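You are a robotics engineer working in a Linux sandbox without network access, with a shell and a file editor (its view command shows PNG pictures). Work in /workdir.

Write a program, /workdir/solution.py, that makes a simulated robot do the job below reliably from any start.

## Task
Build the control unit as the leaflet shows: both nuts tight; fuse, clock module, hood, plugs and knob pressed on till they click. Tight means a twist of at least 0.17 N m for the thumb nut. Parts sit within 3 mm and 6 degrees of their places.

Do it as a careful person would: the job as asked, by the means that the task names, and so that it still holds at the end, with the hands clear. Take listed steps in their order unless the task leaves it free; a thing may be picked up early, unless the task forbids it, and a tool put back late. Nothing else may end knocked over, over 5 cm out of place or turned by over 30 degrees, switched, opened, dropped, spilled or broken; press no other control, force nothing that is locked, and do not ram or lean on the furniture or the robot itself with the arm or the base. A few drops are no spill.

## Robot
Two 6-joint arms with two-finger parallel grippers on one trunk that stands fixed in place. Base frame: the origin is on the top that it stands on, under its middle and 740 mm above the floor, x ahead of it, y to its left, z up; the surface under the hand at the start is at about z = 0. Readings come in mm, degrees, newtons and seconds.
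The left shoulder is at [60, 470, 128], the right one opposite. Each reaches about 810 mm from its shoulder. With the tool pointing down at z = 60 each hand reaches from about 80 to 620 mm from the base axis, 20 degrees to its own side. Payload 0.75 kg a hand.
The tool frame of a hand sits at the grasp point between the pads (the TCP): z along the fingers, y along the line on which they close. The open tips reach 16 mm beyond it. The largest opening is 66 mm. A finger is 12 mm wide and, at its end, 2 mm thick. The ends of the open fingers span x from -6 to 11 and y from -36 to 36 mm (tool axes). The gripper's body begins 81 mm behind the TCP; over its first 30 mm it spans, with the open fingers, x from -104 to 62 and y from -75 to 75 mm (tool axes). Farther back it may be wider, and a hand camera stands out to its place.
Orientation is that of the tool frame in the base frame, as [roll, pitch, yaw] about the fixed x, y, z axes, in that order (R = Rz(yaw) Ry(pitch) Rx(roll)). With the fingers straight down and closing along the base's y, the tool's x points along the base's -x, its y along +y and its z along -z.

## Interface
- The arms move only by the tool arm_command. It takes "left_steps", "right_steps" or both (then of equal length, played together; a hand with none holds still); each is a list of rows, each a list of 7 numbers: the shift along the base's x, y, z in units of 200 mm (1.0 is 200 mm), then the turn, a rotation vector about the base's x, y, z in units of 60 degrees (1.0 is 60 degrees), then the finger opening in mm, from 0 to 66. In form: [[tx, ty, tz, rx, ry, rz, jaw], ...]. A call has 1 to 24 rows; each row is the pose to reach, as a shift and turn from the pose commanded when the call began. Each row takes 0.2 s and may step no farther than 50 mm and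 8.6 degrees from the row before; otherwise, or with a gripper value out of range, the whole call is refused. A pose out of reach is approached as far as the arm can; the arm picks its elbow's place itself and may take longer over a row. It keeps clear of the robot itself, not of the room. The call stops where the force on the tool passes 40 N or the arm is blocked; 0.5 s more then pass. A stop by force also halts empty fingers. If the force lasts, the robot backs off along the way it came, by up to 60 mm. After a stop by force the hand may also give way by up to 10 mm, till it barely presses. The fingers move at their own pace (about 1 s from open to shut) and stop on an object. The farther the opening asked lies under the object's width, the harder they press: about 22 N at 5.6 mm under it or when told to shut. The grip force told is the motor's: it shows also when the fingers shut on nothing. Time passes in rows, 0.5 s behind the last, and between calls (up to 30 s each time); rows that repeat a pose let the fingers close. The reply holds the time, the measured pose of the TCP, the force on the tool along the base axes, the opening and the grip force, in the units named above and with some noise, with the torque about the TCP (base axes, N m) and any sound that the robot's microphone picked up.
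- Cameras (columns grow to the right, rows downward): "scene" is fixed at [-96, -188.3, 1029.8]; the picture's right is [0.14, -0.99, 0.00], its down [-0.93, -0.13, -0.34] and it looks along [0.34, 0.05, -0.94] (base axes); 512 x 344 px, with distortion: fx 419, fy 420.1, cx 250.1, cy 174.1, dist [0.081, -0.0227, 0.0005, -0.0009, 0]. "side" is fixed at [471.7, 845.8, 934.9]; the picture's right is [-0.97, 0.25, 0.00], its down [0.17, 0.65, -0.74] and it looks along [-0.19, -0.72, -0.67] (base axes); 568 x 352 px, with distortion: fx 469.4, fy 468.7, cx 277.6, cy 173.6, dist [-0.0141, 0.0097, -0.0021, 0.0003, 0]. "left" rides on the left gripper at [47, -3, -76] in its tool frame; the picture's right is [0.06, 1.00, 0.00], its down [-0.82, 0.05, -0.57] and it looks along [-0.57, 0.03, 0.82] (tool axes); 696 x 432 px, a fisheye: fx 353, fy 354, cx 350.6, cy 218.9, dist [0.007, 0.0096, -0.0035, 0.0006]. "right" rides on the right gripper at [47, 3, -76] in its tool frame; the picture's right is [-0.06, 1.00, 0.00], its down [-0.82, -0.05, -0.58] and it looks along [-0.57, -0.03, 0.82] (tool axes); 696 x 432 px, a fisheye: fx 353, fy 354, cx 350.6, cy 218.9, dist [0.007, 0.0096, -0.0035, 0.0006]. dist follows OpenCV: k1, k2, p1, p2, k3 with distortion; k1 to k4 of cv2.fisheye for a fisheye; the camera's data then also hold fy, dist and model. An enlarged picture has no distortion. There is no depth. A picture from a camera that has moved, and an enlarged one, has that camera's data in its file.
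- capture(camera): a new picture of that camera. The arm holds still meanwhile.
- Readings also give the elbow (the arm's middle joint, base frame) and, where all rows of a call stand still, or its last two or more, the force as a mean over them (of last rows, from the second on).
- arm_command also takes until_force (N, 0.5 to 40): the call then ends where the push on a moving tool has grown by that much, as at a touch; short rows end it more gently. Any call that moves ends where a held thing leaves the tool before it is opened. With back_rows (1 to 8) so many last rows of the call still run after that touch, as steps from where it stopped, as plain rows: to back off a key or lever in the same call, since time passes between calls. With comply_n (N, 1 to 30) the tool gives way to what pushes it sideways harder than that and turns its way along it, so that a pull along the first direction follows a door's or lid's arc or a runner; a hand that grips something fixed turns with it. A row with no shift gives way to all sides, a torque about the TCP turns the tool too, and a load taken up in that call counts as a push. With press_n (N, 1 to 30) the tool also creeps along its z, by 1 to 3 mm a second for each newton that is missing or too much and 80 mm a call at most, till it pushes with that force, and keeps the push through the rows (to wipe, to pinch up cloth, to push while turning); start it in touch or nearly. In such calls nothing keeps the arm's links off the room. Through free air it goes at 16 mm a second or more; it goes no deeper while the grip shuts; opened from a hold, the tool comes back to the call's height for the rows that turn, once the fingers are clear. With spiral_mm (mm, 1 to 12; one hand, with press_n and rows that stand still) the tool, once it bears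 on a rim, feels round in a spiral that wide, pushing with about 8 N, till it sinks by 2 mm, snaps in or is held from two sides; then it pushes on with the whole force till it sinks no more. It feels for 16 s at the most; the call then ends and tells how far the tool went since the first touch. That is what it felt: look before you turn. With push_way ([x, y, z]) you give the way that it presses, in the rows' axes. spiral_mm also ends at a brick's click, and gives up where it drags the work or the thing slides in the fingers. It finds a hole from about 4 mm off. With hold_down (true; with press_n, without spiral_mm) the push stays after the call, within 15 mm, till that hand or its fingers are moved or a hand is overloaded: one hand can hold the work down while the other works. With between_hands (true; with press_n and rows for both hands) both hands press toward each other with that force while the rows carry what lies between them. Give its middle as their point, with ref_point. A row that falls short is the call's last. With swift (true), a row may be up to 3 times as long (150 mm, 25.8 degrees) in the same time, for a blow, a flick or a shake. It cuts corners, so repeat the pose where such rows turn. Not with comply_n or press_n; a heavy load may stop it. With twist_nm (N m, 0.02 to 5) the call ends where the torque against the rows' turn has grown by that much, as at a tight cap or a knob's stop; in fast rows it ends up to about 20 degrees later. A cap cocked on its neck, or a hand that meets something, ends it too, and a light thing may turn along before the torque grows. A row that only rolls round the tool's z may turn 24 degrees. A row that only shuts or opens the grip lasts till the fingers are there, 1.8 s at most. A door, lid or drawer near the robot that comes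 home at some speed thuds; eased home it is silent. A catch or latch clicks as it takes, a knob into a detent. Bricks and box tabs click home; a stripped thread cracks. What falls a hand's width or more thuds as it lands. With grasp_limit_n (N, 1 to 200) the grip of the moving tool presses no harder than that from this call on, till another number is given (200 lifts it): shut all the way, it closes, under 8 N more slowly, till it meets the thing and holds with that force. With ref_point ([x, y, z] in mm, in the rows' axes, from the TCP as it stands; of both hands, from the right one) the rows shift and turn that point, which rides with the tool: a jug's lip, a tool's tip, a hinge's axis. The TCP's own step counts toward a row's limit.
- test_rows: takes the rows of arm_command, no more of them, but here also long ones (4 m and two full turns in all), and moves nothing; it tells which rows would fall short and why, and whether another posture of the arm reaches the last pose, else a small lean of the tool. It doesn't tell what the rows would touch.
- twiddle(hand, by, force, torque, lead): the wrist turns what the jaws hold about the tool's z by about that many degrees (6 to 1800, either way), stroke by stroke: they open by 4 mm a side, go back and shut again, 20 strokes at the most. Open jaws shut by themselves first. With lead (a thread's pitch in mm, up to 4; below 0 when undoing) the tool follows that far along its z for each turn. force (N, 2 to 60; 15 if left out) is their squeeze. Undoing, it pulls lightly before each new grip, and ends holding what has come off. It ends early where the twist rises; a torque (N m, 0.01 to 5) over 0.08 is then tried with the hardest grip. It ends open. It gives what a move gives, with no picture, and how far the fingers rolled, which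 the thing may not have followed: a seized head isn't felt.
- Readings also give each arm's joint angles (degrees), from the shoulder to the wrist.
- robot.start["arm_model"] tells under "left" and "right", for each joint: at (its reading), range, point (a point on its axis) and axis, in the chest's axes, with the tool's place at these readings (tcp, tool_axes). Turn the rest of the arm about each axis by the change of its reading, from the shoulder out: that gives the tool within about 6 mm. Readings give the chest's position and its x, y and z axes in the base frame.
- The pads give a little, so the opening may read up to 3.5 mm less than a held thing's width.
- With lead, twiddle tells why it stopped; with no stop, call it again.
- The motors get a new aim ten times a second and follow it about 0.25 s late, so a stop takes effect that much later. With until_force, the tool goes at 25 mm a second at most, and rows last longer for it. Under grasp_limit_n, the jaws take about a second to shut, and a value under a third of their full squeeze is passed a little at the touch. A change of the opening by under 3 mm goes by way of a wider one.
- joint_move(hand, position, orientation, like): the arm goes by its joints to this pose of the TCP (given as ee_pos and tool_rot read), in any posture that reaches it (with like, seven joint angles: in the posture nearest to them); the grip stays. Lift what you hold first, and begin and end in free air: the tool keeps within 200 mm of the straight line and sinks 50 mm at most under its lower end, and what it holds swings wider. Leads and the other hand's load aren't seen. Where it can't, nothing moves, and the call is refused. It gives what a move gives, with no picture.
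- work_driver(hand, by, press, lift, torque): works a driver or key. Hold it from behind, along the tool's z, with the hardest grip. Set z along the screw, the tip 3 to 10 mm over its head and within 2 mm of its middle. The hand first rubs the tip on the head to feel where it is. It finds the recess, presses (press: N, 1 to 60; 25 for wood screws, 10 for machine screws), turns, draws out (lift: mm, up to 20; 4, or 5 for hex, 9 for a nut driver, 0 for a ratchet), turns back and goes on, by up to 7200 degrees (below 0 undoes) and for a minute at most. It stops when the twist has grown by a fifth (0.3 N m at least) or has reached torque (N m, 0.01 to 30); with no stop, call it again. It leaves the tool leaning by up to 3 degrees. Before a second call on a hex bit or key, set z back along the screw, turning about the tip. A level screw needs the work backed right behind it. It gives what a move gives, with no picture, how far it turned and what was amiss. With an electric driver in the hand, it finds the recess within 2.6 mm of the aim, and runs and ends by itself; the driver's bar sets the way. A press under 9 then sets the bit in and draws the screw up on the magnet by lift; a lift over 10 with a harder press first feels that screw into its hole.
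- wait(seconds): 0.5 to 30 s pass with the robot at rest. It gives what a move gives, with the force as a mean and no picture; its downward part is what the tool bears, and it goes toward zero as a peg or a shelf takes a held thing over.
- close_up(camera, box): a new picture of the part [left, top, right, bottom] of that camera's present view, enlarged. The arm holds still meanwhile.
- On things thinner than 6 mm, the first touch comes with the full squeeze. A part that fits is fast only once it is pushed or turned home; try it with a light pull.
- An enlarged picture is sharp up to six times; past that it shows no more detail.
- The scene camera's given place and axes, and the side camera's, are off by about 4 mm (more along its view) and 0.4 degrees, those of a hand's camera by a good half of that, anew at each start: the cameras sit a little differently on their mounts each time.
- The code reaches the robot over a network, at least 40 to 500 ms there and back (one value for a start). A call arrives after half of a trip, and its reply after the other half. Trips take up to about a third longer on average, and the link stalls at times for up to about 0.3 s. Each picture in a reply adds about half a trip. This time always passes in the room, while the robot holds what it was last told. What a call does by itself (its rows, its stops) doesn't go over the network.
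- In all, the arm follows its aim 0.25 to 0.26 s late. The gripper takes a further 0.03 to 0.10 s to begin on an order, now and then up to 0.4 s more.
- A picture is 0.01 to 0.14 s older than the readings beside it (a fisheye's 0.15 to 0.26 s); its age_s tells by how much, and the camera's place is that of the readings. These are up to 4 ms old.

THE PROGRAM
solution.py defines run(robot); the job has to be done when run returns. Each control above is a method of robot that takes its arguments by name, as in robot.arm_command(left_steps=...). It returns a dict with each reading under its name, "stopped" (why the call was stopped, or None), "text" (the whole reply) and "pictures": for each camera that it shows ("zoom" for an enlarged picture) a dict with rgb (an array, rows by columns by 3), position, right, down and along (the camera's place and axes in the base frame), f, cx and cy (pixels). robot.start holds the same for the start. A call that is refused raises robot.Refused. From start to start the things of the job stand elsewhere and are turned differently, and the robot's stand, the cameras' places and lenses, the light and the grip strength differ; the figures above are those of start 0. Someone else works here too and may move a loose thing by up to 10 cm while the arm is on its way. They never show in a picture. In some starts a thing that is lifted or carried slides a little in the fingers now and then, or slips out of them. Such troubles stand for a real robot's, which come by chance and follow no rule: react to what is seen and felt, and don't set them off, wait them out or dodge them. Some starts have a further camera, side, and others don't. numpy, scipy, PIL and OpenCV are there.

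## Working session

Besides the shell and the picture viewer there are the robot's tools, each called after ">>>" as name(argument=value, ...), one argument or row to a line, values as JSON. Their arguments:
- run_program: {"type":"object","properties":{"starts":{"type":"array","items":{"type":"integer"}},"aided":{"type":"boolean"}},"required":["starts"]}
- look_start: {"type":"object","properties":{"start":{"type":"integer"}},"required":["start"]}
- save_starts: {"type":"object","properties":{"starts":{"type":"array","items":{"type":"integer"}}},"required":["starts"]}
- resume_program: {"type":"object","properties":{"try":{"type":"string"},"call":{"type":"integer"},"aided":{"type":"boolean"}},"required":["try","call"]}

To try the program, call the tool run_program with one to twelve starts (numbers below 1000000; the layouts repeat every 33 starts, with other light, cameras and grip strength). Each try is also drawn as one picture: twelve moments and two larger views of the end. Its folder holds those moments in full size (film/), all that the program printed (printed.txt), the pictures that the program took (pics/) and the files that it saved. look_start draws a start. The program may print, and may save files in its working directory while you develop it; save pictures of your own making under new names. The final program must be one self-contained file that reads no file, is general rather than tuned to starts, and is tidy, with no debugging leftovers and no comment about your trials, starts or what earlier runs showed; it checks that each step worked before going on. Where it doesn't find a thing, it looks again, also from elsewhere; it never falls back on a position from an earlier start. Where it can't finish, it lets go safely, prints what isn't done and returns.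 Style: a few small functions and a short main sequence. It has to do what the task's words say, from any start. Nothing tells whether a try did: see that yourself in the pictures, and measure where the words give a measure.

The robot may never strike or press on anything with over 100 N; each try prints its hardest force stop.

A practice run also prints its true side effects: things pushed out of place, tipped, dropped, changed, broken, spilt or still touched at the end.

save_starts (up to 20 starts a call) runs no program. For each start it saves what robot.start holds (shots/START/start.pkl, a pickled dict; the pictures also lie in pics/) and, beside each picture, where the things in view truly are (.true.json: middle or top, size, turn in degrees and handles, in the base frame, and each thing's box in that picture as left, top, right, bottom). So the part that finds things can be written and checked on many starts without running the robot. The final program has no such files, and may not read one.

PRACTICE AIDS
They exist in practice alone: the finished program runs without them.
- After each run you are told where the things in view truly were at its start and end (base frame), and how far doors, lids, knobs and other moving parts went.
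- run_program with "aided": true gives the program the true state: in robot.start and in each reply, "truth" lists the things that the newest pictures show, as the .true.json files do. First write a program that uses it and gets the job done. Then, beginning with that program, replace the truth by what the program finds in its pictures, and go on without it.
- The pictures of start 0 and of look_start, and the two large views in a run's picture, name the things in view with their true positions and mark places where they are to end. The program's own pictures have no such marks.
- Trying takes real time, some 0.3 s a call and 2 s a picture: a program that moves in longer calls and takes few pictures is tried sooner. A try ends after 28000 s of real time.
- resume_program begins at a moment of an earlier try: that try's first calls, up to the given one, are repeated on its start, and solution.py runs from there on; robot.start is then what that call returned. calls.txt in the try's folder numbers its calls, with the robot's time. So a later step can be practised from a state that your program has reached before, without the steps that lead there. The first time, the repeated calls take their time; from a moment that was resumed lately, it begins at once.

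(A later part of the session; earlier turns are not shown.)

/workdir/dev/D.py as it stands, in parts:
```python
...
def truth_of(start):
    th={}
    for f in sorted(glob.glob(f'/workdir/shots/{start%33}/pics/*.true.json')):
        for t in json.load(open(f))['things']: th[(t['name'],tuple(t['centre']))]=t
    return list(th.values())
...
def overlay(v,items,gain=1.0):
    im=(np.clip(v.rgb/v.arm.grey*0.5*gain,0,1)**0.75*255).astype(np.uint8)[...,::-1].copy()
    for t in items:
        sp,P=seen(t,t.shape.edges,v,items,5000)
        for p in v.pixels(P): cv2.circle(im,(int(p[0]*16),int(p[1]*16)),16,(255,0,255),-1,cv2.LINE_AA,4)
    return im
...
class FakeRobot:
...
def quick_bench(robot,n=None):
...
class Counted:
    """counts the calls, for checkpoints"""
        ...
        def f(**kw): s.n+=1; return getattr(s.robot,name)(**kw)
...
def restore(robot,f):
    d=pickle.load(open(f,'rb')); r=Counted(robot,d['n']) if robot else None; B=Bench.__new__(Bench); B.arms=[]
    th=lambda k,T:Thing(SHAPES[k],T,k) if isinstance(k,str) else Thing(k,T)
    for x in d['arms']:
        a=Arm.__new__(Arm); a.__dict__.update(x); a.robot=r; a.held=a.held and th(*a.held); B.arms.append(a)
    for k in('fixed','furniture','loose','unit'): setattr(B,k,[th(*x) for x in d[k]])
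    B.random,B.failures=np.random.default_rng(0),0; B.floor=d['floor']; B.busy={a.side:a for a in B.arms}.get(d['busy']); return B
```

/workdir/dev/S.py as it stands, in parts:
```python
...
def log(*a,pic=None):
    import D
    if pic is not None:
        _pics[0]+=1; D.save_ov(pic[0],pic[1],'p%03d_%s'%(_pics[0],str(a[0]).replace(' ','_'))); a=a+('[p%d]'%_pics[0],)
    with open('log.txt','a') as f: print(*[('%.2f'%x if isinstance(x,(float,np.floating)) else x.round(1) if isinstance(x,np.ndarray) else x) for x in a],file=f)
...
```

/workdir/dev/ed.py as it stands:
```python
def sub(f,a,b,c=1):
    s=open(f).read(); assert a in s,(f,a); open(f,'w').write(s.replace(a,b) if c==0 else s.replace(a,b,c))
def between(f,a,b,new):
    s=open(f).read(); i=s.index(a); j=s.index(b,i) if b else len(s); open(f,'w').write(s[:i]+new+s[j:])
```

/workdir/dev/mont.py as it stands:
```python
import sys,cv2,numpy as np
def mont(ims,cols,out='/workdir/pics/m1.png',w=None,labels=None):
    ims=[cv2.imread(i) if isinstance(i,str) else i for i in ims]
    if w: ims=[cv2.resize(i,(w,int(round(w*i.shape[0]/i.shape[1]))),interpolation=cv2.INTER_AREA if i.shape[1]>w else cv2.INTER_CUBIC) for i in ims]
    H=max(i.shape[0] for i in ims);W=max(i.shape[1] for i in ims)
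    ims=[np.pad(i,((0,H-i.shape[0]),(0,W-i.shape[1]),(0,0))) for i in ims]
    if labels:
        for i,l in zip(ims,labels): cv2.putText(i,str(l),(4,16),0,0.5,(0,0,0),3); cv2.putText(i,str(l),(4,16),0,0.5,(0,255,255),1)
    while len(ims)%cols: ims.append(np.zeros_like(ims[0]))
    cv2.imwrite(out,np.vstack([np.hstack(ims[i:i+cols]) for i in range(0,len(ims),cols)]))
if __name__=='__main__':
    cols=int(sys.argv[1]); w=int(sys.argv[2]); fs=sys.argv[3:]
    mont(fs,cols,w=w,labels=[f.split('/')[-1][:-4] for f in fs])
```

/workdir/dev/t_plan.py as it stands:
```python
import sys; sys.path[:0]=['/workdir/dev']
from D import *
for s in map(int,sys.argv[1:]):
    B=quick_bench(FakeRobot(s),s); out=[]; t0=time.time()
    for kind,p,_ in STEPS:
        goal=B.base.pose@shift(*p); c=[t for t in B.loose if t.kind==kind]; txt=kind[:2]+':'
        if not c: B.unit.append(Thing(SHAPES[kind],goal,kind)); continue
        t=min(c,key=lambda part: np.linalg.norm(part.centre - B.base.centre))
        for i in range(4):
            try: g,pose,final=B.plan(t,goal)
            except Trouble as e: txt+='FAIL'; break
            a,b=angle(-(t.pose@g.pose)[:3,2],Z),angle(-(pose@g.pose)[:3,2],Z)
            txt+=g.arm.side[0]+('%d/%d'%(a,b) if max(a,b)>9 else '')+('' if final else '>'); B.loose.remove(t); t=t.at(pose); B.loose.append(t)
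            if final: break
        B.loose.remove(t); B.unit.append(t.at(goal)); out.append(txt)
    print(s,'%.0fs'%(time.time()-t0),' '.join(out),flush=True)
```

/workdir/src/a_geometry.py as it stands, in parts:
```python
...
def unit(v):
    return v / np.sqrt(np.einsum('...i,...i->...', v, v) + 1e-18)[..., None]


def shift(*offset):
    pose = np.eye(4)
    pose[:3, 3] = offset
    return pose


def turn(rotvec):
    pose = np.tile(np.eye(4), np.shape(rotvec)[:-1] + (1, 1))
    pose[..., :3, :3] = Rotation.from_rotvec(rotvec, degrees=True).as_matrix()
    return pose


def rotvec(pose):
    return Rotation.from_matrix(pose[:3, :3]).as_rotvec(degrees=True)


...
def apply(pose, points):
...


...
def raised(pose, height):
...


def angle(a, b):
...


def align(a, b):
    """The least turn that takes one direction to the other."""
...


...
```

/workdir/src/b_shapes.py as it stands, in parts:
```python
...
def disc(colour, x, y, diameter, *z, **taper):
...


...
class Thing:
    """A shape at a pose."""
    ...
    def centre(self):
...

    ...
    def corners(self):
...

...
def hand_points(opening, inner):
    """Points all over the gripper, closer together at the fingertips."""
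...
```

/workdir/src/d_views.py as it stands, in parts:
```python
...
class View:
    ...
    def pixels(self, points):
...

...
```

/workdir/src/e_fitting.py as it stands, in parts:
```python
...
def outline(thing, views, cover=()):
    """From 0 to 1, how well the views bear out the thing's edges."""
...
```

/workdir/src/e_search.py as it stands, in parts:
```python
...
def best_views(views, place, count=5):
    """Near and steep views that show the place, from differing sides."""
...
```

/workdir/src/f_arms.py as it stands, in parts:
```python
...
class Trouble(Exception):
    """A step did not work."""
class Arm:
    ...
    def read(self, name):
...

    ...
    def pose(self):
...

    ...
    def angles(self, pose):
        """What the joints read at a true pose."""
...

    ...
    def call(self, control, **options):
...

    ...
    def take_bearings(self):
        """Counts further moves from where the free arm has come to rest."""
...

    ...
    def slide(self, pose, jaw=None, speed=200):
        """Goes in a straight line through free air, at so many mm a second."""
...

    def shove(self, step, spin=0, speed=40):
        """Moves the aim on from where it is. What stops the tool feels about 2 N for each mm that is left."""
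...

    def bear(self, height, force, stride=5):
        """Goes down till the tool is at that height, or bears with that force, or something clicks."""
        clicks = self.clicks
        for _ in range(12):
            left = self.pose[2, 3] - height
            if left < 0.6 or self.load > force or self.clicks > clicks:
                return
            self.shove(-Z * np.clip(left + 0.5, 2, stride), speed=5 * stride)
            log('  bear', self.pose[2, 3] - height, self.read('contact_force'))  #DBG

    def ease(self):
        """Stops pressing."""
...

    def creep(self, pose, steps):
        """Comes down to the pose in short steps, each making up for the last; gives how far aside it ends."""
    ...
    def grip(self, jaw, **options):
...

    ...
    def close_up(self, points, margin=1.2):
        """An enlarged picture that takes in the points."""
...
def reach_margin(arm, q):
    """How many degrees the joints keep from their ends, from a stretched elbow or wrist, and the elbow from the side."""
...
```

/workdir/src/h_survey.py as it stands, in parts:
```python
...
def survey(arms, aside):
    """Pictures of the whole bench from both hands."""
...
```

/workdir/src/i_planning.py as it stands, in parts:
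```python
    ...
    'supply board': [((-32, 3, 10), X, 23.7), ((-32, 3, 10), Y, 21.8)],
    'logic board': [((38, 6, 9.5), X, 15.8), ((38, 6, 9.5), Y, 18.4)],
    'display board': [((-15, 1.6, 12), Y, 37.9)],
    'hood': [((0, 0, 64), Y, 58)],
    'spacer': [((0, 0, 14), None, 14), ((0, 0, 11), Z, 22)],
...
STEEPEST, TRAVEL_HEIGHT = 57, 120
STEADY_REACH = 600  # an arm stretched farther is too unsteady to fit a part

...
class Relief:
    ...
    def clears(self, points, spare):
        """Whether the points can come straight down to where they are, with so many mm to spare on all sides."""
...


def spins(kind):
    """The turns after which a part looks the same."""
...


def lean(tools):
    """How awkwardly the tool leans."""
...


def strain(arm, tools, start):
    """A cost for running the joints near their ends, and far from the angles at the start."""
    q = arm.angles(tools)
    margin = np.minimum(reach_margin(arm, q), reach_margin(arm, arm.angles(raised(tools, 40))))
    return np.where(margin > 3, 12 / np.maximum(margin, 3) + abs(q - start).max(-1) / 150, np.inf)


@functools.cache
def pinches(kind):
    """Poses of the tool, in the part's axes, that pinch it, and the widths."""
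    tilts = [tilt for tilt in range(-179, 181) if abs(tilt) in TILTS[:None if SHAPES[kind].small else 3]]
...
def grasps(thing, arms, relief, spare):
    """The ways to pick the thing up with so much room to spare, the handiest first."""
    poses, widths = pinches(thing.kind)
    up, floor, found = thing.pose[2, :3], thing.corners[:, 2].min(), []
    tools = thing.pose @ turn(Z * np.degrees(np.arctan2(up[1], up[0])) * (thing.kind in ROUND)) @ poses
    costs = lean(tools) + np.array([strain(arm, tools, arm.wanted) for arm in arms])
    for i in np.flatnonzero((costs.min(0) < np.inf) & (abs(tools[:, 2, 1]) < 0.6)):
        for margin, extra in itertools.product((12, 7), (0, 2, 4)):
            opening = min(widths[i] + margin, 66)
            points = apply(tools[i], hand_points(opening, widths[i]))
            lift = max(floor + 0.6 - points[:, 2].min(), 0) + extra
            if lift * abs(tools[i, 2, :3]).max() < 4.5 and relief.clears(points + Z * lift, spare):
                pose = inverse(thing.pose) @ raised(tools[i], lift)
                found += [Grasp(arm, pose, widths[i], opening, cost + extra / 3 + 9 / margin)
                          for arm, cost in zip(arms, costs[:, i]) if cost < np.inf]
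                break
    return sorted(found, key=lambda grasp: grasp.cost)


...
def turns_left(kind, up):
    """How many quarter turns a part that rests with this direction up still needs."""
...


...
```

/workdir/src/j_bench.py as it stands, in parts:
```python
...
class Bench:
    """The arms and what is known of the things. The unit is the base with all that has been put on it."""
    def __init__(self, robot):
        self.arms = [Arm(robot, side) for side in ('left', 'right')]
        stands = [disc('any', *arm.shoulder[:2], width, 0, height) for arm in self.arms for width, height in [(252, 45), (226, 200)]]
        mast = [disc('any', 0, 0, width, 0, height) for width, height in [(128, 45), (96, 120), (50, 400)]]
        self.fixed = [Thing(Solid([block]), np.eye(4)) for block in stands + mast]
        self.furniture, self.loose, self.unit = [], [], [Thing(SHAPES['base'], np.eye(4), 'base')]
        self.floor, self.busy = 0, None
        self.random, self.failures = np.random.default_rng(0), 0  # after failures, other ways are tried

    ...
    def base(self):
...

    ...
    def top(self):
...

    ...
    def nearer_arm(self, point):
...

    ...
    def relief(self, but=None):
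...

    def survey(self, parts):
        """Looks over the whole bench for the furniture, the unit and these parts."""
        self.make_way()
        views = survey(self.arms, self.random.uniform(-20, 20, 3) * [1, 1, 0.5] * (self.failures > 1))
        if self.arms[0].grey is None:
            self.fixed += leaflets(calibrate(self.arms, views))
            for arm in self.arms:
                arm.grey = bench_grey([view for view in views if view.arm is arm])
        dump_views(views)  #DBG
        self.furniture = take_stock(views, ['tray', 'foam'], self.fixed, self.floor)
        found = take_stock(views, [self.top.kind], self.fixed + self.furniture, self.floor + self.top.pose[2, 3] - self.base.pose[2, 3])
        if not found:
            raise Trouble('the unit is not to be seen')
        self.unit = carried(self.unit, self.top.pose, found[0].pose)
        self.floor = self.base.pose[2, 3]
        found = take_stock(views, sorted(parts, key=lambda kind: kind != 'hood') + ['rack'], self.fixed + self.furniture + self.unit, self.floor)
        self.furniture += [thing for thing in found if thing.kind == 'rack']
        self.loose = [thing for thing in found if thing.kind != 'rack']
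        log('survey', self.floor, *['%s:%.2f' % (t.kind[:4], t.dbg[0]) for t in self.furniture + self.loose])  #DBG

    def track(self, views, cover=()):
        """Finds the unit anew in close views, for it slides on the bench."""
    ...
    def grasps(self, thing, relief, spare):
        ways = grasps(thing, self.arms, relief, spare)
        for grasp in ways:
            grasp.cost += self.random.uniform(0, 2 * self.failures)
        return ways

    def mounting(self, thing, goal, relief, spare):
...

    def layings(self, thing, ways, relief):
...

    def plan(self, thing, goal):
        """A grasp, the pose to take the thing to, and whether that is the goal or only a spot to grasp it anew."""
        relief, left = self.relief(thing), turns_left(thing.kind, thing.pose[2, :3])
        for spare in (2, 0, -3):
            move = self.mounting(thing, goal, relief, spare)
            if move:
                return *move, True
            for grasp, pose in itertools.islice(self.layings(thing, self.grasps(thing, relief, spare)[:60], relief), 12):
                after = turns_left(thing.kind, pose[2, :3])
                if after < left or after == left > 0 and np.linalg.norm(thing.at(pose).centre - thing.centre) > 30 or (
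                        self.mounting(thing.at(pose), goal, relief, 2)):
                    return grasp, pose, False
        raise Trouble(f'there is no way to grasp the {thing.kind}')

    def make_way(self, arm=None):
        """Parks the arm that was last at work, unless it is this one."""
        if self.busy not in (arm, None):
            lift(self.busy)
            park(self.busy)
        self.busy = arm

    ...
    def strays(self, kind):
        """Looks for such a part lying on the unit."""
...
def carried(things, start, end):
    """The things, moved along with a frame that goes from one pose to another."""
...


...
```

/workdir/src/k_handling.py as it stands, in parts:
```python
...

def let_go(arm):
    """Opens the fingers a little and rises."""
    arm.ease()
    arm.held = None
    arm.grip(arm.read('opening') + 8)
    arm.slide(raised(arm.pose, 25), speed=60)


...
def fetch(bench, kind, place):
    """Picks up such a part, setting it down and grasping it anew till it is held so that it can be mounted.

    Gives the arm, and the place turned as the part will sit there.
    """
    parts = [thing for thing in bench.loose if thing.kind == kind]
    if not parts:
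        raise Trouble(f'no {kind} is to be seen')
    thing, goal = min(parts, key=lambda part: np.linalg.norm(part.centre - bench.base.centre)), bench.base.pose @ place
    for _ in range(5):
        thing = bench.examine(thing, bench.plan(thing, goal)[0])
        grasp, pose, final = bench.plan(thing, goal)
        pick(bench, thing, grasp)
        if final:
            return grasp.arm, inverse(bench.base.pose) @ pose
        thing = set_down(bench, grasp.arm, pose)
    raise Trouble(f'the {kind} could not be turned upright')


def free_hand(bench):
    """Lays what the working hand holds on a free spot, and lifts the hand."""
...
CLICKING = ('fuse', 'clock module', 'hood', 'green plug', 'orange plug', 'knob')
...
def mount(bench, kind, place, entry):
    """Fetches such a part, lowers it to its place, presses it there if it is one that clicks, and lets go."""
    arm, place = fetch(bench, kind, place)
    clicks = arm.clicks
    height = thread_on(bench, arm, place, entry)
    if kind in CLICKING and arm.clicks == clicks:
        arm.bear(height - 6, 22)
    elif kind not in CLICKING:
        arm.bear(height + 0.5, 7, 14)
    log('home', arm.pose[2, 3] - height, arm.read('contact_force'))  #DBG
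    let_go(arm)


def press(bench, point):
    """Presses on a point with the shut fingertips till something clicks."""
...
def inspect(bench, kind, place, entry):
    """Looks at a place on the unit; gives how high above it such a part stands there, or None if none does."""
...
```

```bash
cd /tmp/w && cat > dbg1.py <<'E'
import sys; sys.path[:0]=['/workdir/dev']
from D import *
for s in (5,9,14):
    B=quick_bench(FakeRobot(s),s)
    B.unit.append(Thing(SHAPES['supply board'],B.base.pose@shift(0,0,15),'supply board')); B.loose=[t for t in B.loose if t.kind!='supply board']
    t=[t for t in B.loose if t.kind=='fuse'][0]; goal=B.base.pose@shift(8,3,17.4); R=B.relief(t)
    print(s,'base',B.base.pose[:3,3],rotvec(B.base.pose),'fuse',t.centre,t.pose[2,:3],[np.linalg.norm((goal[:3,3]-a.shoulder)[:2]) for a in B.arms])
    for spare in (2,0):
        G=B.grasps(t,R,spare); print(' grasps',len(G),[(g.arm.side[0],g.width,round(g.cost,1)) for g in G[:12]])
        L=list(itertools.islice(B.layings(t,G[:60],R),12))
        print(' layings',[(g.arm.side[0],g.width,t.at(p).centre[:2].round().tolist(),round(rotvec(p)[2])) for g,p in L])
    # which grips can mount at all
    P,W=pinches('fuse')
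    for a in B.arms:
        ok=[]
        for sp in spins('fuse'):
            T=goal@sp@P; c=lean(T)+strain(a,T,a.wanted)
            for i in np.flatnonzero(c<np.inf):
                ok.append((W[i],round(angle(-T[i][:3,2],Z)),R.clears(apply(T[i],hand_points(W[i]+6,W[i])),1)))
        print(' ',a.side,sorted(set(ok)))
s=6
B=quick_bench(FakeRobot(s),s)
t=[t for t in B.loose if t.kind=='hood'][0]; print(t.pose, B.base.pose)
B.loose=[t]; R=B.relief(t)
for spare in (2,0,-3): print([(g.arm.side,g.cost) for g in B.grasps(t,R,spare)])
E
python3 dbg1.py
```

```text
5 base [363.62 -62.36  -0.78] [  -0.51    1.08 -171.81] fuse [173.88 -47.3    1.82] [-0.  1.  0.] [np.float64(613.017904093207), np.float64(500.4303999873083)]
 grasps 51 [('r', np.float64(14.3), np.float64(1.5)), ('r', np.float64(18.6), np.float64(1.5)), ('r', np.float64(18.6), np.float64(1.5)), ('r', np.float64(18.7), np.float64(1.5)), ('l', np.float64(18.7), np.float64(1.5)), ('l', np.float64(14.3), np.float64(1.5)), ('l', np.float64(18.6), np.float64(1.8)), ('l', np.float64(18.6), np.float64(1.8)), ('l', np.float64(18.6), np.float64(1.9)), ('r', np.float64(18.7), np.float64(1.9)), ('r', np.float64(14.3), np.float64(1.9)), ('l', np.float64(18.6), np.float64(1.9))]
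 layings [('r', np.float64(14.3), [120.0, 50.0], -91), ('l', np.float64(18.7), [120.0, 50.0], -69), ('l', np.float64(18.7), [120.0, 50.0], -91), ('r', np.float64(18.6), [120.0, 50.0], -91), ('r', np.float64(18.7), [120.0, 50.0], -69), ('r', np.float64(14.3), [120.0, 50.0], -69), ('r', np.float64(18.7), [120.0, 50.0], -91), ('l', np.float64(14.3), [120.0, 50.0], -91), ('l', np.float64(14.3), [120.0, 50.0], -69), ('r', np.float64(18.6), [120.0, 50.0], -91), ('r', np.float64(18.6), [120.0, 50.0], -69), ('r', np.float64(14.3), [200.0, -50.0], -91)]
 grasps 55 [('r', np.float64(14.3), np.float64(1.5)), ('r', np.float64(18.6), np.float64(1.5)), ('r', np.float64(18.6), np.float64(1.5)), ('r', np.float64(18.7), np.float64(1.5)), ('l', np.float64(18.7), np.float64(1.5)), ('l', np.float64(14.3), np.float64(1.5)), ('l', np.float64(18.6), np.float64(1.8)), ('l', np.float64(18.6), np.float64(1.8)), ('l', np.float64(18.6), np.float64(1.9)), ('r', np.float64(18.7), np.float64(1.9)), ('r', np.float64(14.3), np.float64(1.9)), ('l', np.float64(18.6), np.float64(1.9))]
 layings [('r', np.float64(14.3), [120.0, 50.0], -91), ('l', np.float64(18.7), [120.0, 50.0], -69), ('l', np.float64(18.7), [120.0, 50.0], -91), ('r', np.float64(18.6), [120.0, 50.0], -91), ('r', np.float64(18.7), [120.0, 50.0], -69), ('r', np.float64(14.3), [120.0, 50.0], -69), ('r', np.float64(18.7), [120.0, 50.0], -91), ('l', np.float64(14.3), [120.0, 50.0], -91), ('l', np.float64(14.3), [120.0, 50.0], -69), ('r', np.float64(18.6), [120.0, 50.0], -91), ('r', np.float64(18.6), [120.0, 50.0], -69), ('r', np.float64(14.3), [200.0, -50.0], -91)]
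  left [(np.float64(4.8), 35, np.True_), (np.float64(4.8), 45, np.True_), (np.float64(4.8), 55, np.True_), (np.float64(14.3), 11, np.False_), (np.float64(14.3), 24, np.False_), (np.float64(14.3), 34, np.False_), (np.float64(14.3), 44, np.False_), (np.float64(14.3), 54, np.False_), (np.float64(18.7), 11, np.True_), (np.float64(18.7), 24, np.True_), (np.float64(18.7), 34, np.True_), (np.float64(18.7), 44, np.True_), (np.float64(18.7), 54, np.False_), (np.float64(18.7), 54, np.True_)]
  right [(np.float64(4.8), 1, np.True_), (np.float64(4.8), 12, np.True_), (np.float64(4.8), 25, np.True_), (np.float64(4.8), 35, np.True_), (np.float64(4.8), 45, np.True_), (np.float64(4.8), 55, np.True_), (np.float64(14.3), 1, np.False_), (np.float64(14.3), 11, np.False_), (np.float64(14.3), 13, np.False_), (np.float64(14.3), 24, np.False_), (np.float64(14.3), 26, np.False_), (np.float64(14.3), 34, np.False_), (np.float64(14.3), 36, np.False_), (np.float64(14.3), 46, np.False_), (np.float64(14.3), 56, np.False_), (np.float64(18.7), 1, np.True_), (np.float64(18.7), 11, np.True_), (np.float64(18.7), 13, np.True_), (np.float64(18.7), 24, np.True_), (np.float64(18.7), 26, np.True_), (np.float64(18.7), 36, np.True_), (np.float64(18.7), 46, np.True_), (np.float64(18.7), 56, np.False_), (np.float64(18.7), 56, np.True_)]
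9 base [260.02 -72.53   0.14] [ -0.17  -0.07 152.07] fuse [299.74  26.96   3.45] [0.01 1.   0.04] [np.float64(574.3086448435375), np.float64(442.18248520297067)]
 grasps 41 [('l', np.float64(14.3), np.float64(1.7)), ('l', np.float64(18.7), np.float64(1.7)), ('r', np.float64(18.7), np.float64(1.9)), ('r', np.float64(14.3), np.float64(2.0)), ('l', np.float64(18.6), np.float64(2.0)), ('l', np.float64(18.6), np.float64(2.0)), ('l', np.float64(18.7), np.float64(2.3)), ('l', np.float64(14.3), np.float64(2.3)), ('r', np.float64(18.6), np.float64(2.3)), ('r', np.float64(18.6), np.float64(2.4)), ('r', np.float64(18.6), np.float64(2.7)), ('l', np.float64(18.6), np.float64(2.8))]
 layings [('l', np.float64(14.3), [110.0, -10.0], -47), ('l', np.float64(14.3), [110.0, -10.0], -69), ('l', np.float64(18.7), [110.0, -10.0], -47), ('l', np.float64(14.3), [110.0, -10.0], -91), ('r', np.float64(18.7), [110.0, -10.0], -47), ('l', np.float64(14.3), [310.0, -0.0], -47), ('l', np.float64(18.7), [310.0, -0.0], -47), ('r', np.float64(14.3), [110.0, -10.0], -47), ('l', np.float64(14.3), [310.0, 0.0], -24), ('l', np.float64(18.7), [310.0, 0.0], -24), ('l', np.float64(18.6), [110.0, -10.0], -24), ('r', np.float64(14.3), [110.0, -10.0], -69)]
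 grasps 44 [('l', np.float64(14.3), np.float64(1.7)), ('l', np.float64(18.7), np.float64(1.7)), ('r', np.float64(18.7), np.float64(1.9)), ('r', np.float64(14.3), np.float64(2.0)), ('l', np.float64(18.6), np.float64(2.0)), ('l', np.float64(18.6), np.float64(2.0)), ('l', np.float64(18.7), np.float64(2.3)), ('l', np.float64(14.3), np.float64(2.3)), ('r', np.float64(18.6), np.float64(2.3)), ('r', np.float64(18.6), np.float64(2.4)), ('r', np.float64(18.6), np.float64(2.7)), ('l', np.float64(18.6), np.float64(2.8))]
 layings [('l', np.float64(14.3), [110.0, -10.0], -47), ('l', np.float64(14.3), [110.0, -10.0], -69), ('l', np.float64(18.7), [110.0, -10.0], -47), ('l', np.float64(14.3), [110.0, -10.0], -91), ('r', np.float64(18.7), [110.0, -10.0], -47), ('l', np.float64(14.3), [310.0, -0.0], -47), ('l', np.float64(18.7), [310.0, -0.0], -47), ('r', np.float64(14.3), [110.0, -10.0], -47), ('l', np.float64(14.3), [310.0, 0.0], -24), ('l', np.float64(18.7), [310.0, 0.0], -24), ('l', np.float64(18.6), [110.0, -10.0], -24), ('r', np.float64(14.3), [110.0, -10.0], -69)]
  left [(np.float64(4.8), 0, np.True_), (np.float64(4.8), 12, np.True_), (np.float64(4.8), 25, np.True_), (np.float64(4.8), 35, np.True_), (np.float64(4.8), 45, np.True_), (np.float64(4.8), 55, np.True_), (np.float64(14.3), 0, np.False_), (np.float64(14.3), 12, np.False_), (np.float64(14.3), 25, np.False_), (np.float64(14.3), 35, np.False_), (np.float64(14.3), 45, np.False_), (np.float64(14.3), 55, np.False_), (np.float64(18.7), 0, np.True_), (np.float64(18.7), 12, np.True_), (np.float64(18.7), 25, np.True_), (np.float64(18.7), 35, np.True_), (np.float64(18.7), 45, np.True_), (np.float64(18.7), 55, np.False_), (np.float64(18.7), 55, np.True_)]
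  right [(np.float64(4.8), 0, np.True_), (np.float64(4.8), 12, np.True_), (np.float64(4.8), 25, np.True_), (np.float64(4.8), 35, np.True_), (np.float64(4.8), 45, np.False_), (np.float64(4.8), 45, np.True_), (np.float64(4.8), 55, np.False_), (np.float64(4.8), 55, np.True_), (np.float64(14.3), 0, np.False_), (np.float64(14.3), 12, np.False_), (np.float64(14.3), 25, np.False_), (np.float64(14.3), 35, np.False_), (np.float64(18.7), 0, np.True_), (np.float64(18.7), 12, np.True_), (np.float64(18.7), 25, np.True_), (np.float64(18.7), 35, np.True_)]
14 base [169.32 -69.8    0.09] [   0.02    1.05 -173.61] fuse [176.71 122.51   1.95] [-0.    1.   -0.01] [np.float64(553.3154958346254), np.float64(408.9653117159214)]
 grasps 0 []
 layings []
 grasps 0 []
 layings []
  left [(np.float64(4.8), 1, np.True_), (np.float64(4.8), 12, np.True_), (np.float64(4.8), 25, np.True_), (np.float64(4.8), 35, np.True_), (np.float64(4.8), 45, np.False_), (np.float64(4.8), 45, np.True_), (np.float64(4.8), 55, np.False_), (np.float64(14.3), 1, np.False_), (np.float64(14.3), 11, np.False_), (np.float64(14.3), 24, np.False_), (np.float64(14.3), 34, np.False_), (np.float64(18.7), 1, np.True_), (np.float64(18.7), 11, np.True_), (np.float64(18.7), 24, np.True_), (np.float64(18.7), 34, np.True_)]
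  right [(np.float64(4.8), 1, np.True_), (np.float64(4.8), 12, np.True_), (np.float64(4.8), 25, np.True_), (np.float64(4.8), 35, np.True_), (np.float64(4.8), 45, np.False_), (np.float64(4.8), 45, np.True_), (np.float64(4.8), 55, np.False_), (np.float64(14.3), 1, np.False_), (np.float64(14.3), 11, np.False_), (np.float64(14.3), 13, np.False_), (np.float64(14.3), 24, np.False_), (np.float64(14.3), 26, np.False_), (np.float64(14.3), 34, np.False_), (np.float64(14.3), 36, np.False_), (np.float64(14.3), 44, np.False_), (np.float64(14.3), 46, np.False_), (np.float64(14.3), 56, np.False_), (np.float64(18.7), 1, np.True_), (np.float64(18.7), 11, np.True_), (np.float64(18.7), 13, np.True_), (np.float64(18.7), 24, np.True_), (np.float64(18.7), 26, np.True_), (np.float64(18.7), 34, np.True_), (np.float64(18.7), 36, np.True_), (np.float64(18.7), 44, np.True_), (np.float64(18.7), 46, np.True_), (np.float64(18.7), 56, np.True_)]
[[   0.43   -0.9    -0.    232.52]
 [   0.9     0.43    0.01 -496.69]
 [  -0.     -0.01    1.      2.23]
 [   0.      0.      0.      1.  ]] [[  0.12   0.99   0.   243.41]
 [ -0.99   0.12   0.01 -39.33]
 [  0.01  -0.     1.     0.91]
 [  0.     0.     0.     1.  ]]
[]
[]
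[]
```

```bash
cd /tmp/w && cat > dbg2.py <<'E'
import sys; sys.path[:0]=['/workdir/dev']
from D import *
from mont import mont
B=quick_bench(FakeRobot(14),14)
t=[t for t in B.loose if t.kind=='fuse'][0]
print([(f.kind,f.own(t.centre)) for f in B.furniture], len(hand_points(66,66)))
ims=[]
for v in best_views(B.views,t.centre,3):
    im=overlay(v,[]); c=v.pixels(t.centre).astype(int); im=np.pad(im,((80,80),(80,80),(0,0)))[c[1]:c[1]+160,c[0]:c[0]+160]; ims.append(im)
mont(ims,3,w=400)
for th in truth_of(0):
    if th['name'] in('logic board','control unit hood','supply board','display board','thumb nut'): print(th)
E
python3 dbg2.py
```

```text
[('tray', array([-152.37,  -12.26,    0.98])), ('foam', array([-201.96, -146.46,    3.67])), ('rack', array([-119.09,  388.54,   -0.85]))] 7748
{'name': 'supply board', 'centre': [337.0, -263.0, 22.0], 'size': [156.0, 46.0, 18.0], 'yaw': -90.0, 'tilt': 0, 'foot_top_z': [13.0, 31.0], 'box': [219, 139, 243, 174]}
{'name': 'logic board', 'centre': [169.0, -340.0, 8.0], 'size': [156.0, 46.0, 17.0], 'yaw': -81.0, 'tilt': 0, 'foot_top_z': [0.0, 17.0], 'box': [271, 126, 294, 151]}
{'name': 'display board', 'centre': [193.0, -207.0, 25.0], 'size': [156.0, 46.0, 32.0], 'yaw': -19.0, 'tilt': 7, 'foot_top_z': [0.0, 50.0], 'box': [254, 152, 306, 169]}
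{'name': 'thumb nut', 'centre': [429.0, 74.0, 21.0], 'size': [24.0, 24.0, 13.0], 'yaw': 60.0, 'tilt': 0, 'foot_top_z': [14.0, 27.0], 'box': [213, 238, 224, 247]}
{'name': 'thumb nut', 'centre': [387.0, -128.0, 7.0], 'size': [24.0, 24.0, 13.0], 'yaw': 1.0, 'tilt': 0, 'foot_top_z': [0.0, 13.0], 'box': [218, 186, 227, 193]}
{'name': 'control unit hood', 'centre': [359.0, -429.0, 38.0], 'size': [170.0, 58.0, 77.0], 'yaw': 33.0, 'tilt': 0, 'foot_top_z': [0.0, 77.0], 'box': [187, 96, 240, 145]}
```

View /workdir/pics/m1.png

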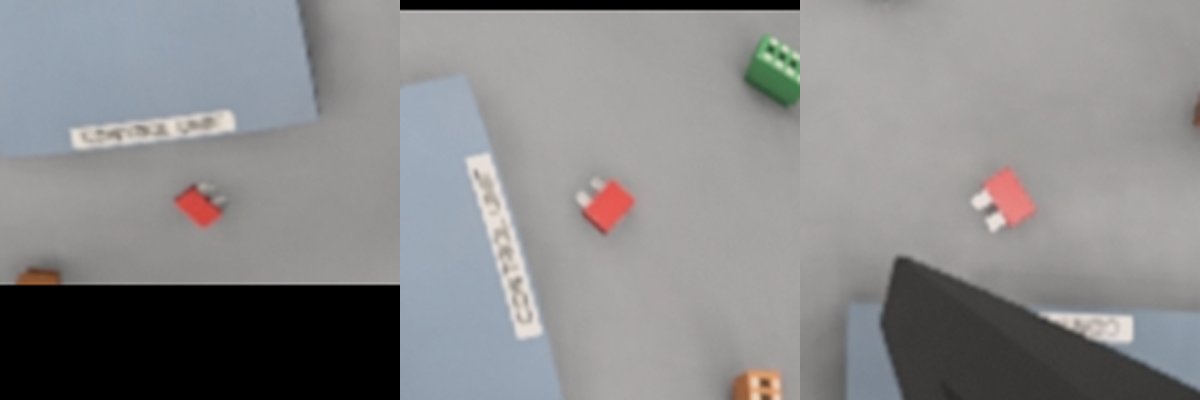

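```bash
cd /workdir && cp -r src bak/src_ctx7a && cat > /tmp/w/e1.py <<'E'
import sys; sys.path[:0]=['/workdir/dev']
from ed import *
P='/workdir/src/i_planning.py'; J='/workdir/src/j_bench.py'
sub(P,"(12, 7), (0, 2, 4))","(12, 7), (0, 0.9, 2, 4))")
sub(P,"""((38, 6, 9.5), Y, 18.4)],""","""((38, 6, 9.5), Y, 18.4), ((4, 3, 7.3), Y, 10.8)],""")
sub(P,"""[((0, 0, 64), Y, 58)]""","""[((x, 0, 64), Y, 58) for x in (0, -25, 25)]""")
between(P,"def strain(","@functools.cache\ndef pinches",'''def strain(arm, tools, start):
    """A cost for running the joints near their ends or far from the angles at the start, and the hand near its stand."""
    q = arm.angles(tools)
    margin = np.minimum(reach_margin(arm, q), reach_margin(arm, arm.angles(raised(tools, 40))))
    hull = hand_points(66, 66)[::61] @ tools[:, :2, :3].transpose(0, 2, 1) + tools[:, None, :2, 3]
    margin = np.minimum(margin, (np.linalg.norm(hull - arm.shoulder[:2], axis=2).min(1) - STAND) / 2)
    return np.where(margin > 3, 12 / np.maximum(margin, 3) + abs(q - start).max(-1) / 150, np.inf)


''')
sub(P,"STEADY_REACH = 600 ","STAND = 100  # the radius of an arm's stand\nSTEADY_REACH = 600 ")
sub(J,"""stands = [disc('any', *arm.shoulder[:2], width, 0, height) for arm in self.arms for width, height in [(252, 45), (226, 200)]]""",
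 """stands = [disc('any', *arm.shoulder[:2], 2 * STAND + 48, 0, 45) for arm in self.arms]""")
sub(J,"""            grasp.cost += self.random.uniform(0, 2 * self.failures)
        return ways""","""            grasp.cost += self.random.uniform(0, 2 * self.failures)
        return sorted(ways, key=lambda grasp: grasp.cost)""")
between(J,"    def plan(","    def make_way",'''    def plan(self, thing, goal):
        """A grasp, the pose to take the thing to, and whether that is the goal or only a spot to grasp it anew."""
        relief, left = self.relief(thing), turns_left(thing.kind, thing.pose[2, :3])
        for spare in (2, 0, -3):
            move = self.mounting(thing, goal, relief, spare)
            if move:
                return *move, True
            tried, helpful = [], []
            for grasp, pose in self.layings(thing, self.grasps(thing, relief, spare)[:60], relief):
                if len(tried) < 40 and not any(np.allclose(pose, other, atol=0.1) for other in tried):
                    tried.append(pose)
                    if self.mounting(thing.at(pose), goal, relief, 2):
                        return grasp, pose, False
                    after, away = turns_left(thing.kind, pose[2, :3]), np.linalg.norm(thing.at(pose).centre - thing.centre)
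                    helpful += [(grasp, pose, False)] * bool(after < left or after == left > 0 and away > 30)
            if helpful:
                return helpful[0]
        raise Trouble(f'there is no way to grasp the {thing.kind}')

''')
E
python3 /tmp/w/e1.py; cd /tmp/w; (python3 /workdir/dev/t_plan.py 0 1 2 3 4 5 6 & python3 /workdir/dev/t_plan.py 7 9 10 11 14 16 17; wait)
```

```text
7 6s su:r fu:r>r34/54 sp:r25/24 sp:l lo:r cl:r sp:r23/24 sp:l41/54 di:r nu:r32/25 nu:l ho:r gr:l13/11 or:l kn:l49/34
0 7s su:r fu:r43/45 sp:r sp:l lo:r cl:r sp:l sp:l di:r nu:r nu:l ho:r gr:r or:l kn:r
1 7s su:r fu:l>r34/54 sp:r sp:r40/44 lo:r cl:l13/12 sp:r sp:l di:r nu:r nu:l ho:r gr:r or:r kn:r
9 10s su:r fu:l>l44/44 sp:r sp:r lo:r cl:r sp:r24/24 sp:l di:r nu:r nu:l ho:r gr:l33/35>r>l54/34 or:l11/12 kn:l
2 7s su:r fu:r>r34/54 sp:r sp:r lo:r6/12>r cl:r sp:l>r sp:r45/44 di:r nu:r nu:r24/24 ho:r gr:r or:r46/44 kn:r
10 7s su:r fu:l>l54/35 sp:l sp:l13/11 lo:r cl:l sp:l sp:l10/11 di:r nu:l nu:r ho:r gr:l or:l14/11 kn:r9/0
3 11s su:r fu:l44/44 sp:l sp:r lo:r cl:l sp:l sp:l>r di:r nu:l nu:l>r ho:r gr:l or:r kn:l7/11
11 11s su:r fu:l>r54/34 sp:r sp:r lo:r9/0 cl:r sp:l sp:l>r di:r nu:l nu:l35/55>r37/54 ho:r gr:r or:l12/11 kn:r
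4 8s su:r fu:r47/45 sp:l sp:r51/44 lo:r cl:r>r44/45 sp:l sp:l>r di:r nu:r nu:r ho:r gr:r or:r kn:r2/12
14 8s su:r fu:l>r34/55 sp:r sp:l33/55>r lo:r cl:r sp:l>l54/34 sp:l di:r nu:r nu:l ho:r gr:r or:l11/11 kn:r
5 6s su:r fu:r>r34/55 sp:r sp:r lo:r cl:l>r sp:r30/55 sp:l13/11 di:r nu:r nu:r13/11 ho:r gr:r46/44 or:l>r35/54 kn:l9/11
16 8s su:r fu:l12/11>l54/34 sp:r sp:r lo:r cl:r sp:l sp:l>r di:r22/0 nu:r nu:r ho:r gr:r12/11 or:l27/25 kn:r12/11
6 6s su:r18/0 fu:l>r44/44 sp:l sp:r lo:r9/0 cl:r sp:l50/35 sp:r24/24 di:r nu:r nu:r25/24 ho:r gr:l or:r12/11 kn:r
17 5s su:r fu:r35/54 sp:r sp:r lo:r cl:l sp:r sp:r11/12 di:r nu:r nu:r35/35 ho:r gr:l or:r kn:r
```

```bash
cd /workdir && cat > src/l_nuts.py <<'E'


# ---------------------------------------------------------------- tightening a nut

TIGHT = 0.24  # N m; well above what is asked, for the reading holds some friction
NUT_OPENING = 33


def strokes_at(bench, arm, place):
    """The upright tool round a nut at this place, rolled right back, and how far it has room to roll from there."""
    tool, relief = bench.base.pose @ place @ shift(0, 0, 20.5) @ DOWN, bench.relief()
    rolls = np.arange(-165, 166, 15)
    poses = tool @ turn(np.outer(rolls - arm.angles(tool)[5], Z))
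    free = [relief.clears(apply(pose, hand_points(NUT_OPENING, 24)), 2) for pose in poses]
    first, last = max(((i, j) for i, j in itertools.combinations(range(len(rolls)), 2) if all(free[i:j + 1])),
                      key=lambda pair: pair[1] - pair[0], default=(0, 6))
    return poses[first], rolls[last] - rolls[first]


def twist(arm):
    return -arm.read('torque')[2]


def screw_down(bench, place, height):
    arm = bench.nearer_arm((bench.base.pose @ place)[:3, 3])
    tool, stroke = strokes_at(bench, arm, place)
    bench.go(arm, raised(tool, height + 22), NUT_OPENING)
    views = [arm.close_up(bench.top.corners)]
    for count in range(12):
        nut = Thing(SHAPES['nut'], raised(bench.base.pose @ place, height), 'nut')
        bench.track(views, [nut])
        nut, = fit([nut.at(raised(bench.base.pose @ place, height))], views, 3, bench.unit, (0.5, 0.5, 2, 1, 1, 0.01))
        height = gap(bench.base.pose @ place, nut.pose)[2]
        tool, stroke = strokes_at(bench, arm, place)
        log('nut', count, stroke, gap(bench.base.pose @ place, nut.pose), outline(nut, views, bench.unit), pic=(views[-1], [nut]))  #DBG
        arm.slide(raised(tool, height + 18), speed=80)
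        arm.creep(raised(tool, height), 3)
        arm.grip(0)
        log(' grip', gap(raised(tool, height), arm.pose), arm.read('opening'), arm.read('contact_force'), '%.3f' % twist(arm))  #DBG
        arm.shove(-2.5 * Z)
        before = arm.angles(arm.pose)[5]
        log(' press', gap(raised(tool, height), arm.pose)[:3], arm.read('contact_force'), '%.3f' % twist(arm))  #DBG
        stopped = arm.roll(stroke, 14, twist_nm=0.1)
        log(' rolled', arm.angles(arm.pose)[5] - before, stopped, gap(raised(tool, height), arm.pose)[:3], arm.read('contact_force'), '%.3f' % twist(arm))  #DBG
        tight = False
        if stopped and arm.angles(arm.pose)[5] < 150:
            arm.bear(tool[2, 3] - 8, 13, 3)
            for _ in range(12):
                arm.roll(4, 2)
                log('  tighten', arm.angles(arm.pose)[5] - before, arm.read('contact_force'), '%.3f' % twist(arm))  #DBG
                if twist(arm) > TIGHT:
                    tight = True
                    break
        arm.ease()
        arm.grip(NUT_OPENING)
        arm.slide(raised(arm.pose, 24), speed=80)
        if tight:
            return
        views = []
        for _ in range(2):
            arm.roll((before - arm.angles(arm.pose)[5]) / (2 - len(views)), 23)
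            views.append(arm.close_up(apply(nut.pose, nut.shape.corners * 2.5)))
    raise Trouble('the nut does not get tight')
E
cat > src/m_main.py <<'E'


# ---------------------------------------------------------------- the job

# The leaflet's steps: the part, its place in the axes of the base, and how high above that it enters its guide.
STEPS = [
    ('supply board', (0, 0, 15), 57), ('fuse', (8, 3, 17.4), 7),
    *[('spacer', (*post, 16.6), 55.4) for post in POSTS], ('logic board', (0, 0, 38.6), 33.4), ('clock module', (4, 3, 41.4), 6.8),
    *[('spacer', (*post, 40.2), 31.8) for post in POSTS], ('display board', (0, 0, 62.2), 9.8),
    *[('nut', (*post, 63.8), 8.2) for post in POSTS], ('hood', (0, 0, 6.6), 5),
    ('green plug', (-15, 14, 71.8), 10.3), ('orange plug', (19, 14, 71.8), 10.3), ('knob', (19, -11, 84.2), 10),
]
ATTEMPTS = 6


def install(bench, steps, clicks):
    """Does the first of the steps, or what is left to do of it, and sees that the part sits at its place."""
    kind, place, entry = steps[0][0], shift(*steps[0][1]), steps[0][2]
    height = inspect(bench, kind, place, entry) if bench.failures else None
    if height is None:
        if sum(thing.kind == kind for thing in bench.loose) < sum(step[0] == kind for step in steps):
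            bench.loose += bench.strays(kind)
        mount(bench, kind, place, entry)
        height = inspect(bench, kind, place, entry)
    if height is not None and kind == 'nut':
        screw_down(bench, place, height)
        height = inspect(bench, kind, place, entry)
    if height is not None and kind in CLICKING and bench.clicks == clicks:
        press(bench, apply(raised(bench.base.pose @ place, height), [0, 2.5 * (kind == 'hood'), SHAPES[kind].corners[:, 2].max()]))
        height = inspect(bench, kind, place, entry)
    if height is None or height > (1.5 if kind == 'nut' or kind in CLICKING and bench.clicks == clicks else 3.2):
        raise Trouble(f'the {kind} is not home')
    bench.unit.append(Thing(SHAPES[kind], bench.base.pose @ place, kind))


def work_on(bench, steps, robot):
    """Tries the first of the steps till it is done, with a new look at the whole bench after each failure."""
    clicks = bench.clicks
    for bench.failures in range(ATTEMPTS):
        try:
            if bench.failures or not bench.loose:
                free_hand(bench)
                bench.survey([step[0] for step in steps])
            install(bench, steps, clicks)
            return True
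        except (Trouble, robot.Refused) as trouble:
            print(f'{steps[0][0]}: {trouble}')
            log('TROUBLE', f'{steps[0][0]}: {trouble}')  #DBG
            if bench.failures >= DEV_LIMIT: return False  #DBG
    return False


def run(robot):
    bench, steps = Bench(robot), list(STEPS)
    bench, steps = dev_start(bench, steps)  #DBG
    while steps and work_on(bench, steps, robot):
        steps.pop(0)
        checkpoint(bench, len(STEPS) - len(steps))  #DBG
        if len(STEPS) - len(steps) >= DEV_UNTIL: break  #DBG
    try:
        free_hand(bench)
        bench.make_way()
    except (Trouble, robot.Refused) as trouble:
        print(trouble)
    print('Not done: ' + ', '.join(step[0] for step in steps) if steps else 'The control unit is built.')
E
cat >> dev/S.py <<'E'
DEV_LIMIT,DEV_UNTIL,DEV_RESUME=9,99,None
def checkpoint(B,tag):
    import D; D.checkpoint(B,tag)
def dev_start(B,steps):
    import D
    if DEV_RESUME:
        B=D.restore(B.arms[0].robot.robot,DEV_RESUME); steps=steps[len(B.unit)-1:]
    return B,steps
E
cat > /tmp/w/e2.py <<'E'
import sys; sys.path[:0]=['/workdir/dev']
from ed import *
F='/workdir/src/f_arms.py'; K='/workdir/src/k_handling.py'
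sub(F,"    def bear(self",'''    def roll(self, degrees, stride, **options):
        """Turns the last joint alone, by so much a row; tells whether that was stopped."""
        count = int(abs(degrees) / stride) + 1
        for rows in np.array_split(np.arange(count), count // 24 + 1):
            turns = np.outer(rows - rows[0] + 1, self.aim[:3, 2]) * degrees / count
            self.call('arm_command', **{f'{self.side}_steps': [[0, 0, 0, *map(float, row / 60), self.jaw] for row in turns]}, **options)
            if self.reply['stopped']:
                break
        self.take_bearings()
        return self.reply['stopped']

    def bear(self''')
sub(K,"""    thing, goal = min(parts, key=lambda part: np.linalg.norm(part.centre - bench.base.centre)), bench.base.pose @ place
""","""    parts.sort(key=lambda part: np.linalg.norm(part.centre - bench.base.centre))
    thing, goal = parts[bench.failures // 2 % len(parts)], bench.base.pose @ place
""")
sub(K,"""    log('home', arm.pose[2, 3] - height, arm.read('contact_force'))  #DBG
""","""    log('home', arm.pose[2, 3] - height, arm.read('contact_force'))  #DBG
    if kind not in CLICKING and arm.pose[2, 3] > height + 8:
        raise Trouble(f'the {kind} jams')
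""")
sub(K,"""    if arm:
        let_go(arm)""","""    if arm and (arm.held or arm.jaw == 0):
        let_go(arm)""")
E
python3 /tmp/w/e2.py
cat > solution.py <<'E'
import sys; sys.path[:0]=['/workdir/dev']
import D,S
def run(robot):
    S.DEV_LIMIT=1; S.DEV_UNTIL=15
    S.run(D.Counted(robot))
E
cd /tmp/w && python3 -c "
import sys; sys.path[:0]=['/workdir/dev']
from D import *
for s in (0,4,14,16):
    B=quick_bench(FakeRobot(s),s); B.loose=[]
    B.unit+=[Thing(SHAPES[k],B.base.pose@shift(*p),k) for k,p,_ in STEPS[:9]]
    for post in POSTS:
        p=shift(*post,63.8); a=B.nearer_arm((B.base.pose@p)[:3,3]); T,st=strokes_at(B,a,p); print(s,a.side,T[:3,3],a.angles(T),st)
"; python3 -m pyflakes --version 2>&1 | head -1
```

```text
0 right [163.99 -35.68  83.19] [  76.11   21.29   88.68    0.62   71.31 -165.  ] 330
0 right [287.73 -27.8   84.18] [  62.3    30.94   72.62    0.73   77.64 -165.  ] 330
4 left [271.16  10.11  85.07] [ -66.11   32.71   69.61    1.41   75.2  -165.  ] 330
4 right [ 254.97 -112.82   85.18] [  60.23   14.5    98.93    2.41   66.52 -165.  ] 330
14 right [231.31 -66.91  84.4 ] [  65.69   18.87   91.93    4.26   68.5  -165.  ] 330
14 right [108.08 -80.7   84.29] [ 81.77  10.9  103.86   4.06  64.49 -30.  ] 195
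16 left [277.8   10.78  84.07] [ -64.31   32.54   69.69   -2.21   75.33 -165.  ] 330
16 right [ 268.83 -112.9    84.67] [  57.9    15.41   97.35    3.46   68.49 -165.  ] 330
python3.13: No module named pyflakes
```

```bash
cd /workdir && cat > /tmp/w/e3.py <<'E'
import sys; sys.path[:0]=['/workdir/dev']
from ed import *
sub('/workdir/src/l_nuts.py',"return -arm.read('torque')[2]","return arm.read('torque')[2]")
sub('/workdir/src/j_bench.py',"""        self.unit = carried(self.unit, self.top.pose, found[0].pose)
""","""        self.unit = carried(self.unit, self.top.pose, shift(*found[0].pose[:3, 3]) @ align(X, found[0].pose[:3, 0] * [1, 1, 0]))
""")
E
python3 /tmp/w/e3.py; sed -i 's/S.DEV_UNTIL=15/S.DEV_UNTIL=3/' solution.py; cd /tmp/w; python3 -c "
import sys; sys.path[:0]=['/workdir/dev']
from D import *
for a in (0,90,179.99,180,-179.9): print(rotvec(align(X,turn(Z*a)[:3,0])))
"
```

```text
[0. 0. 0.]
[ 0. -0. 90.]
[  0.    -0.1  179.99]
[  -0.   -179.99    0.  ]
[  -0.     -0.01 -179.9 ]
```

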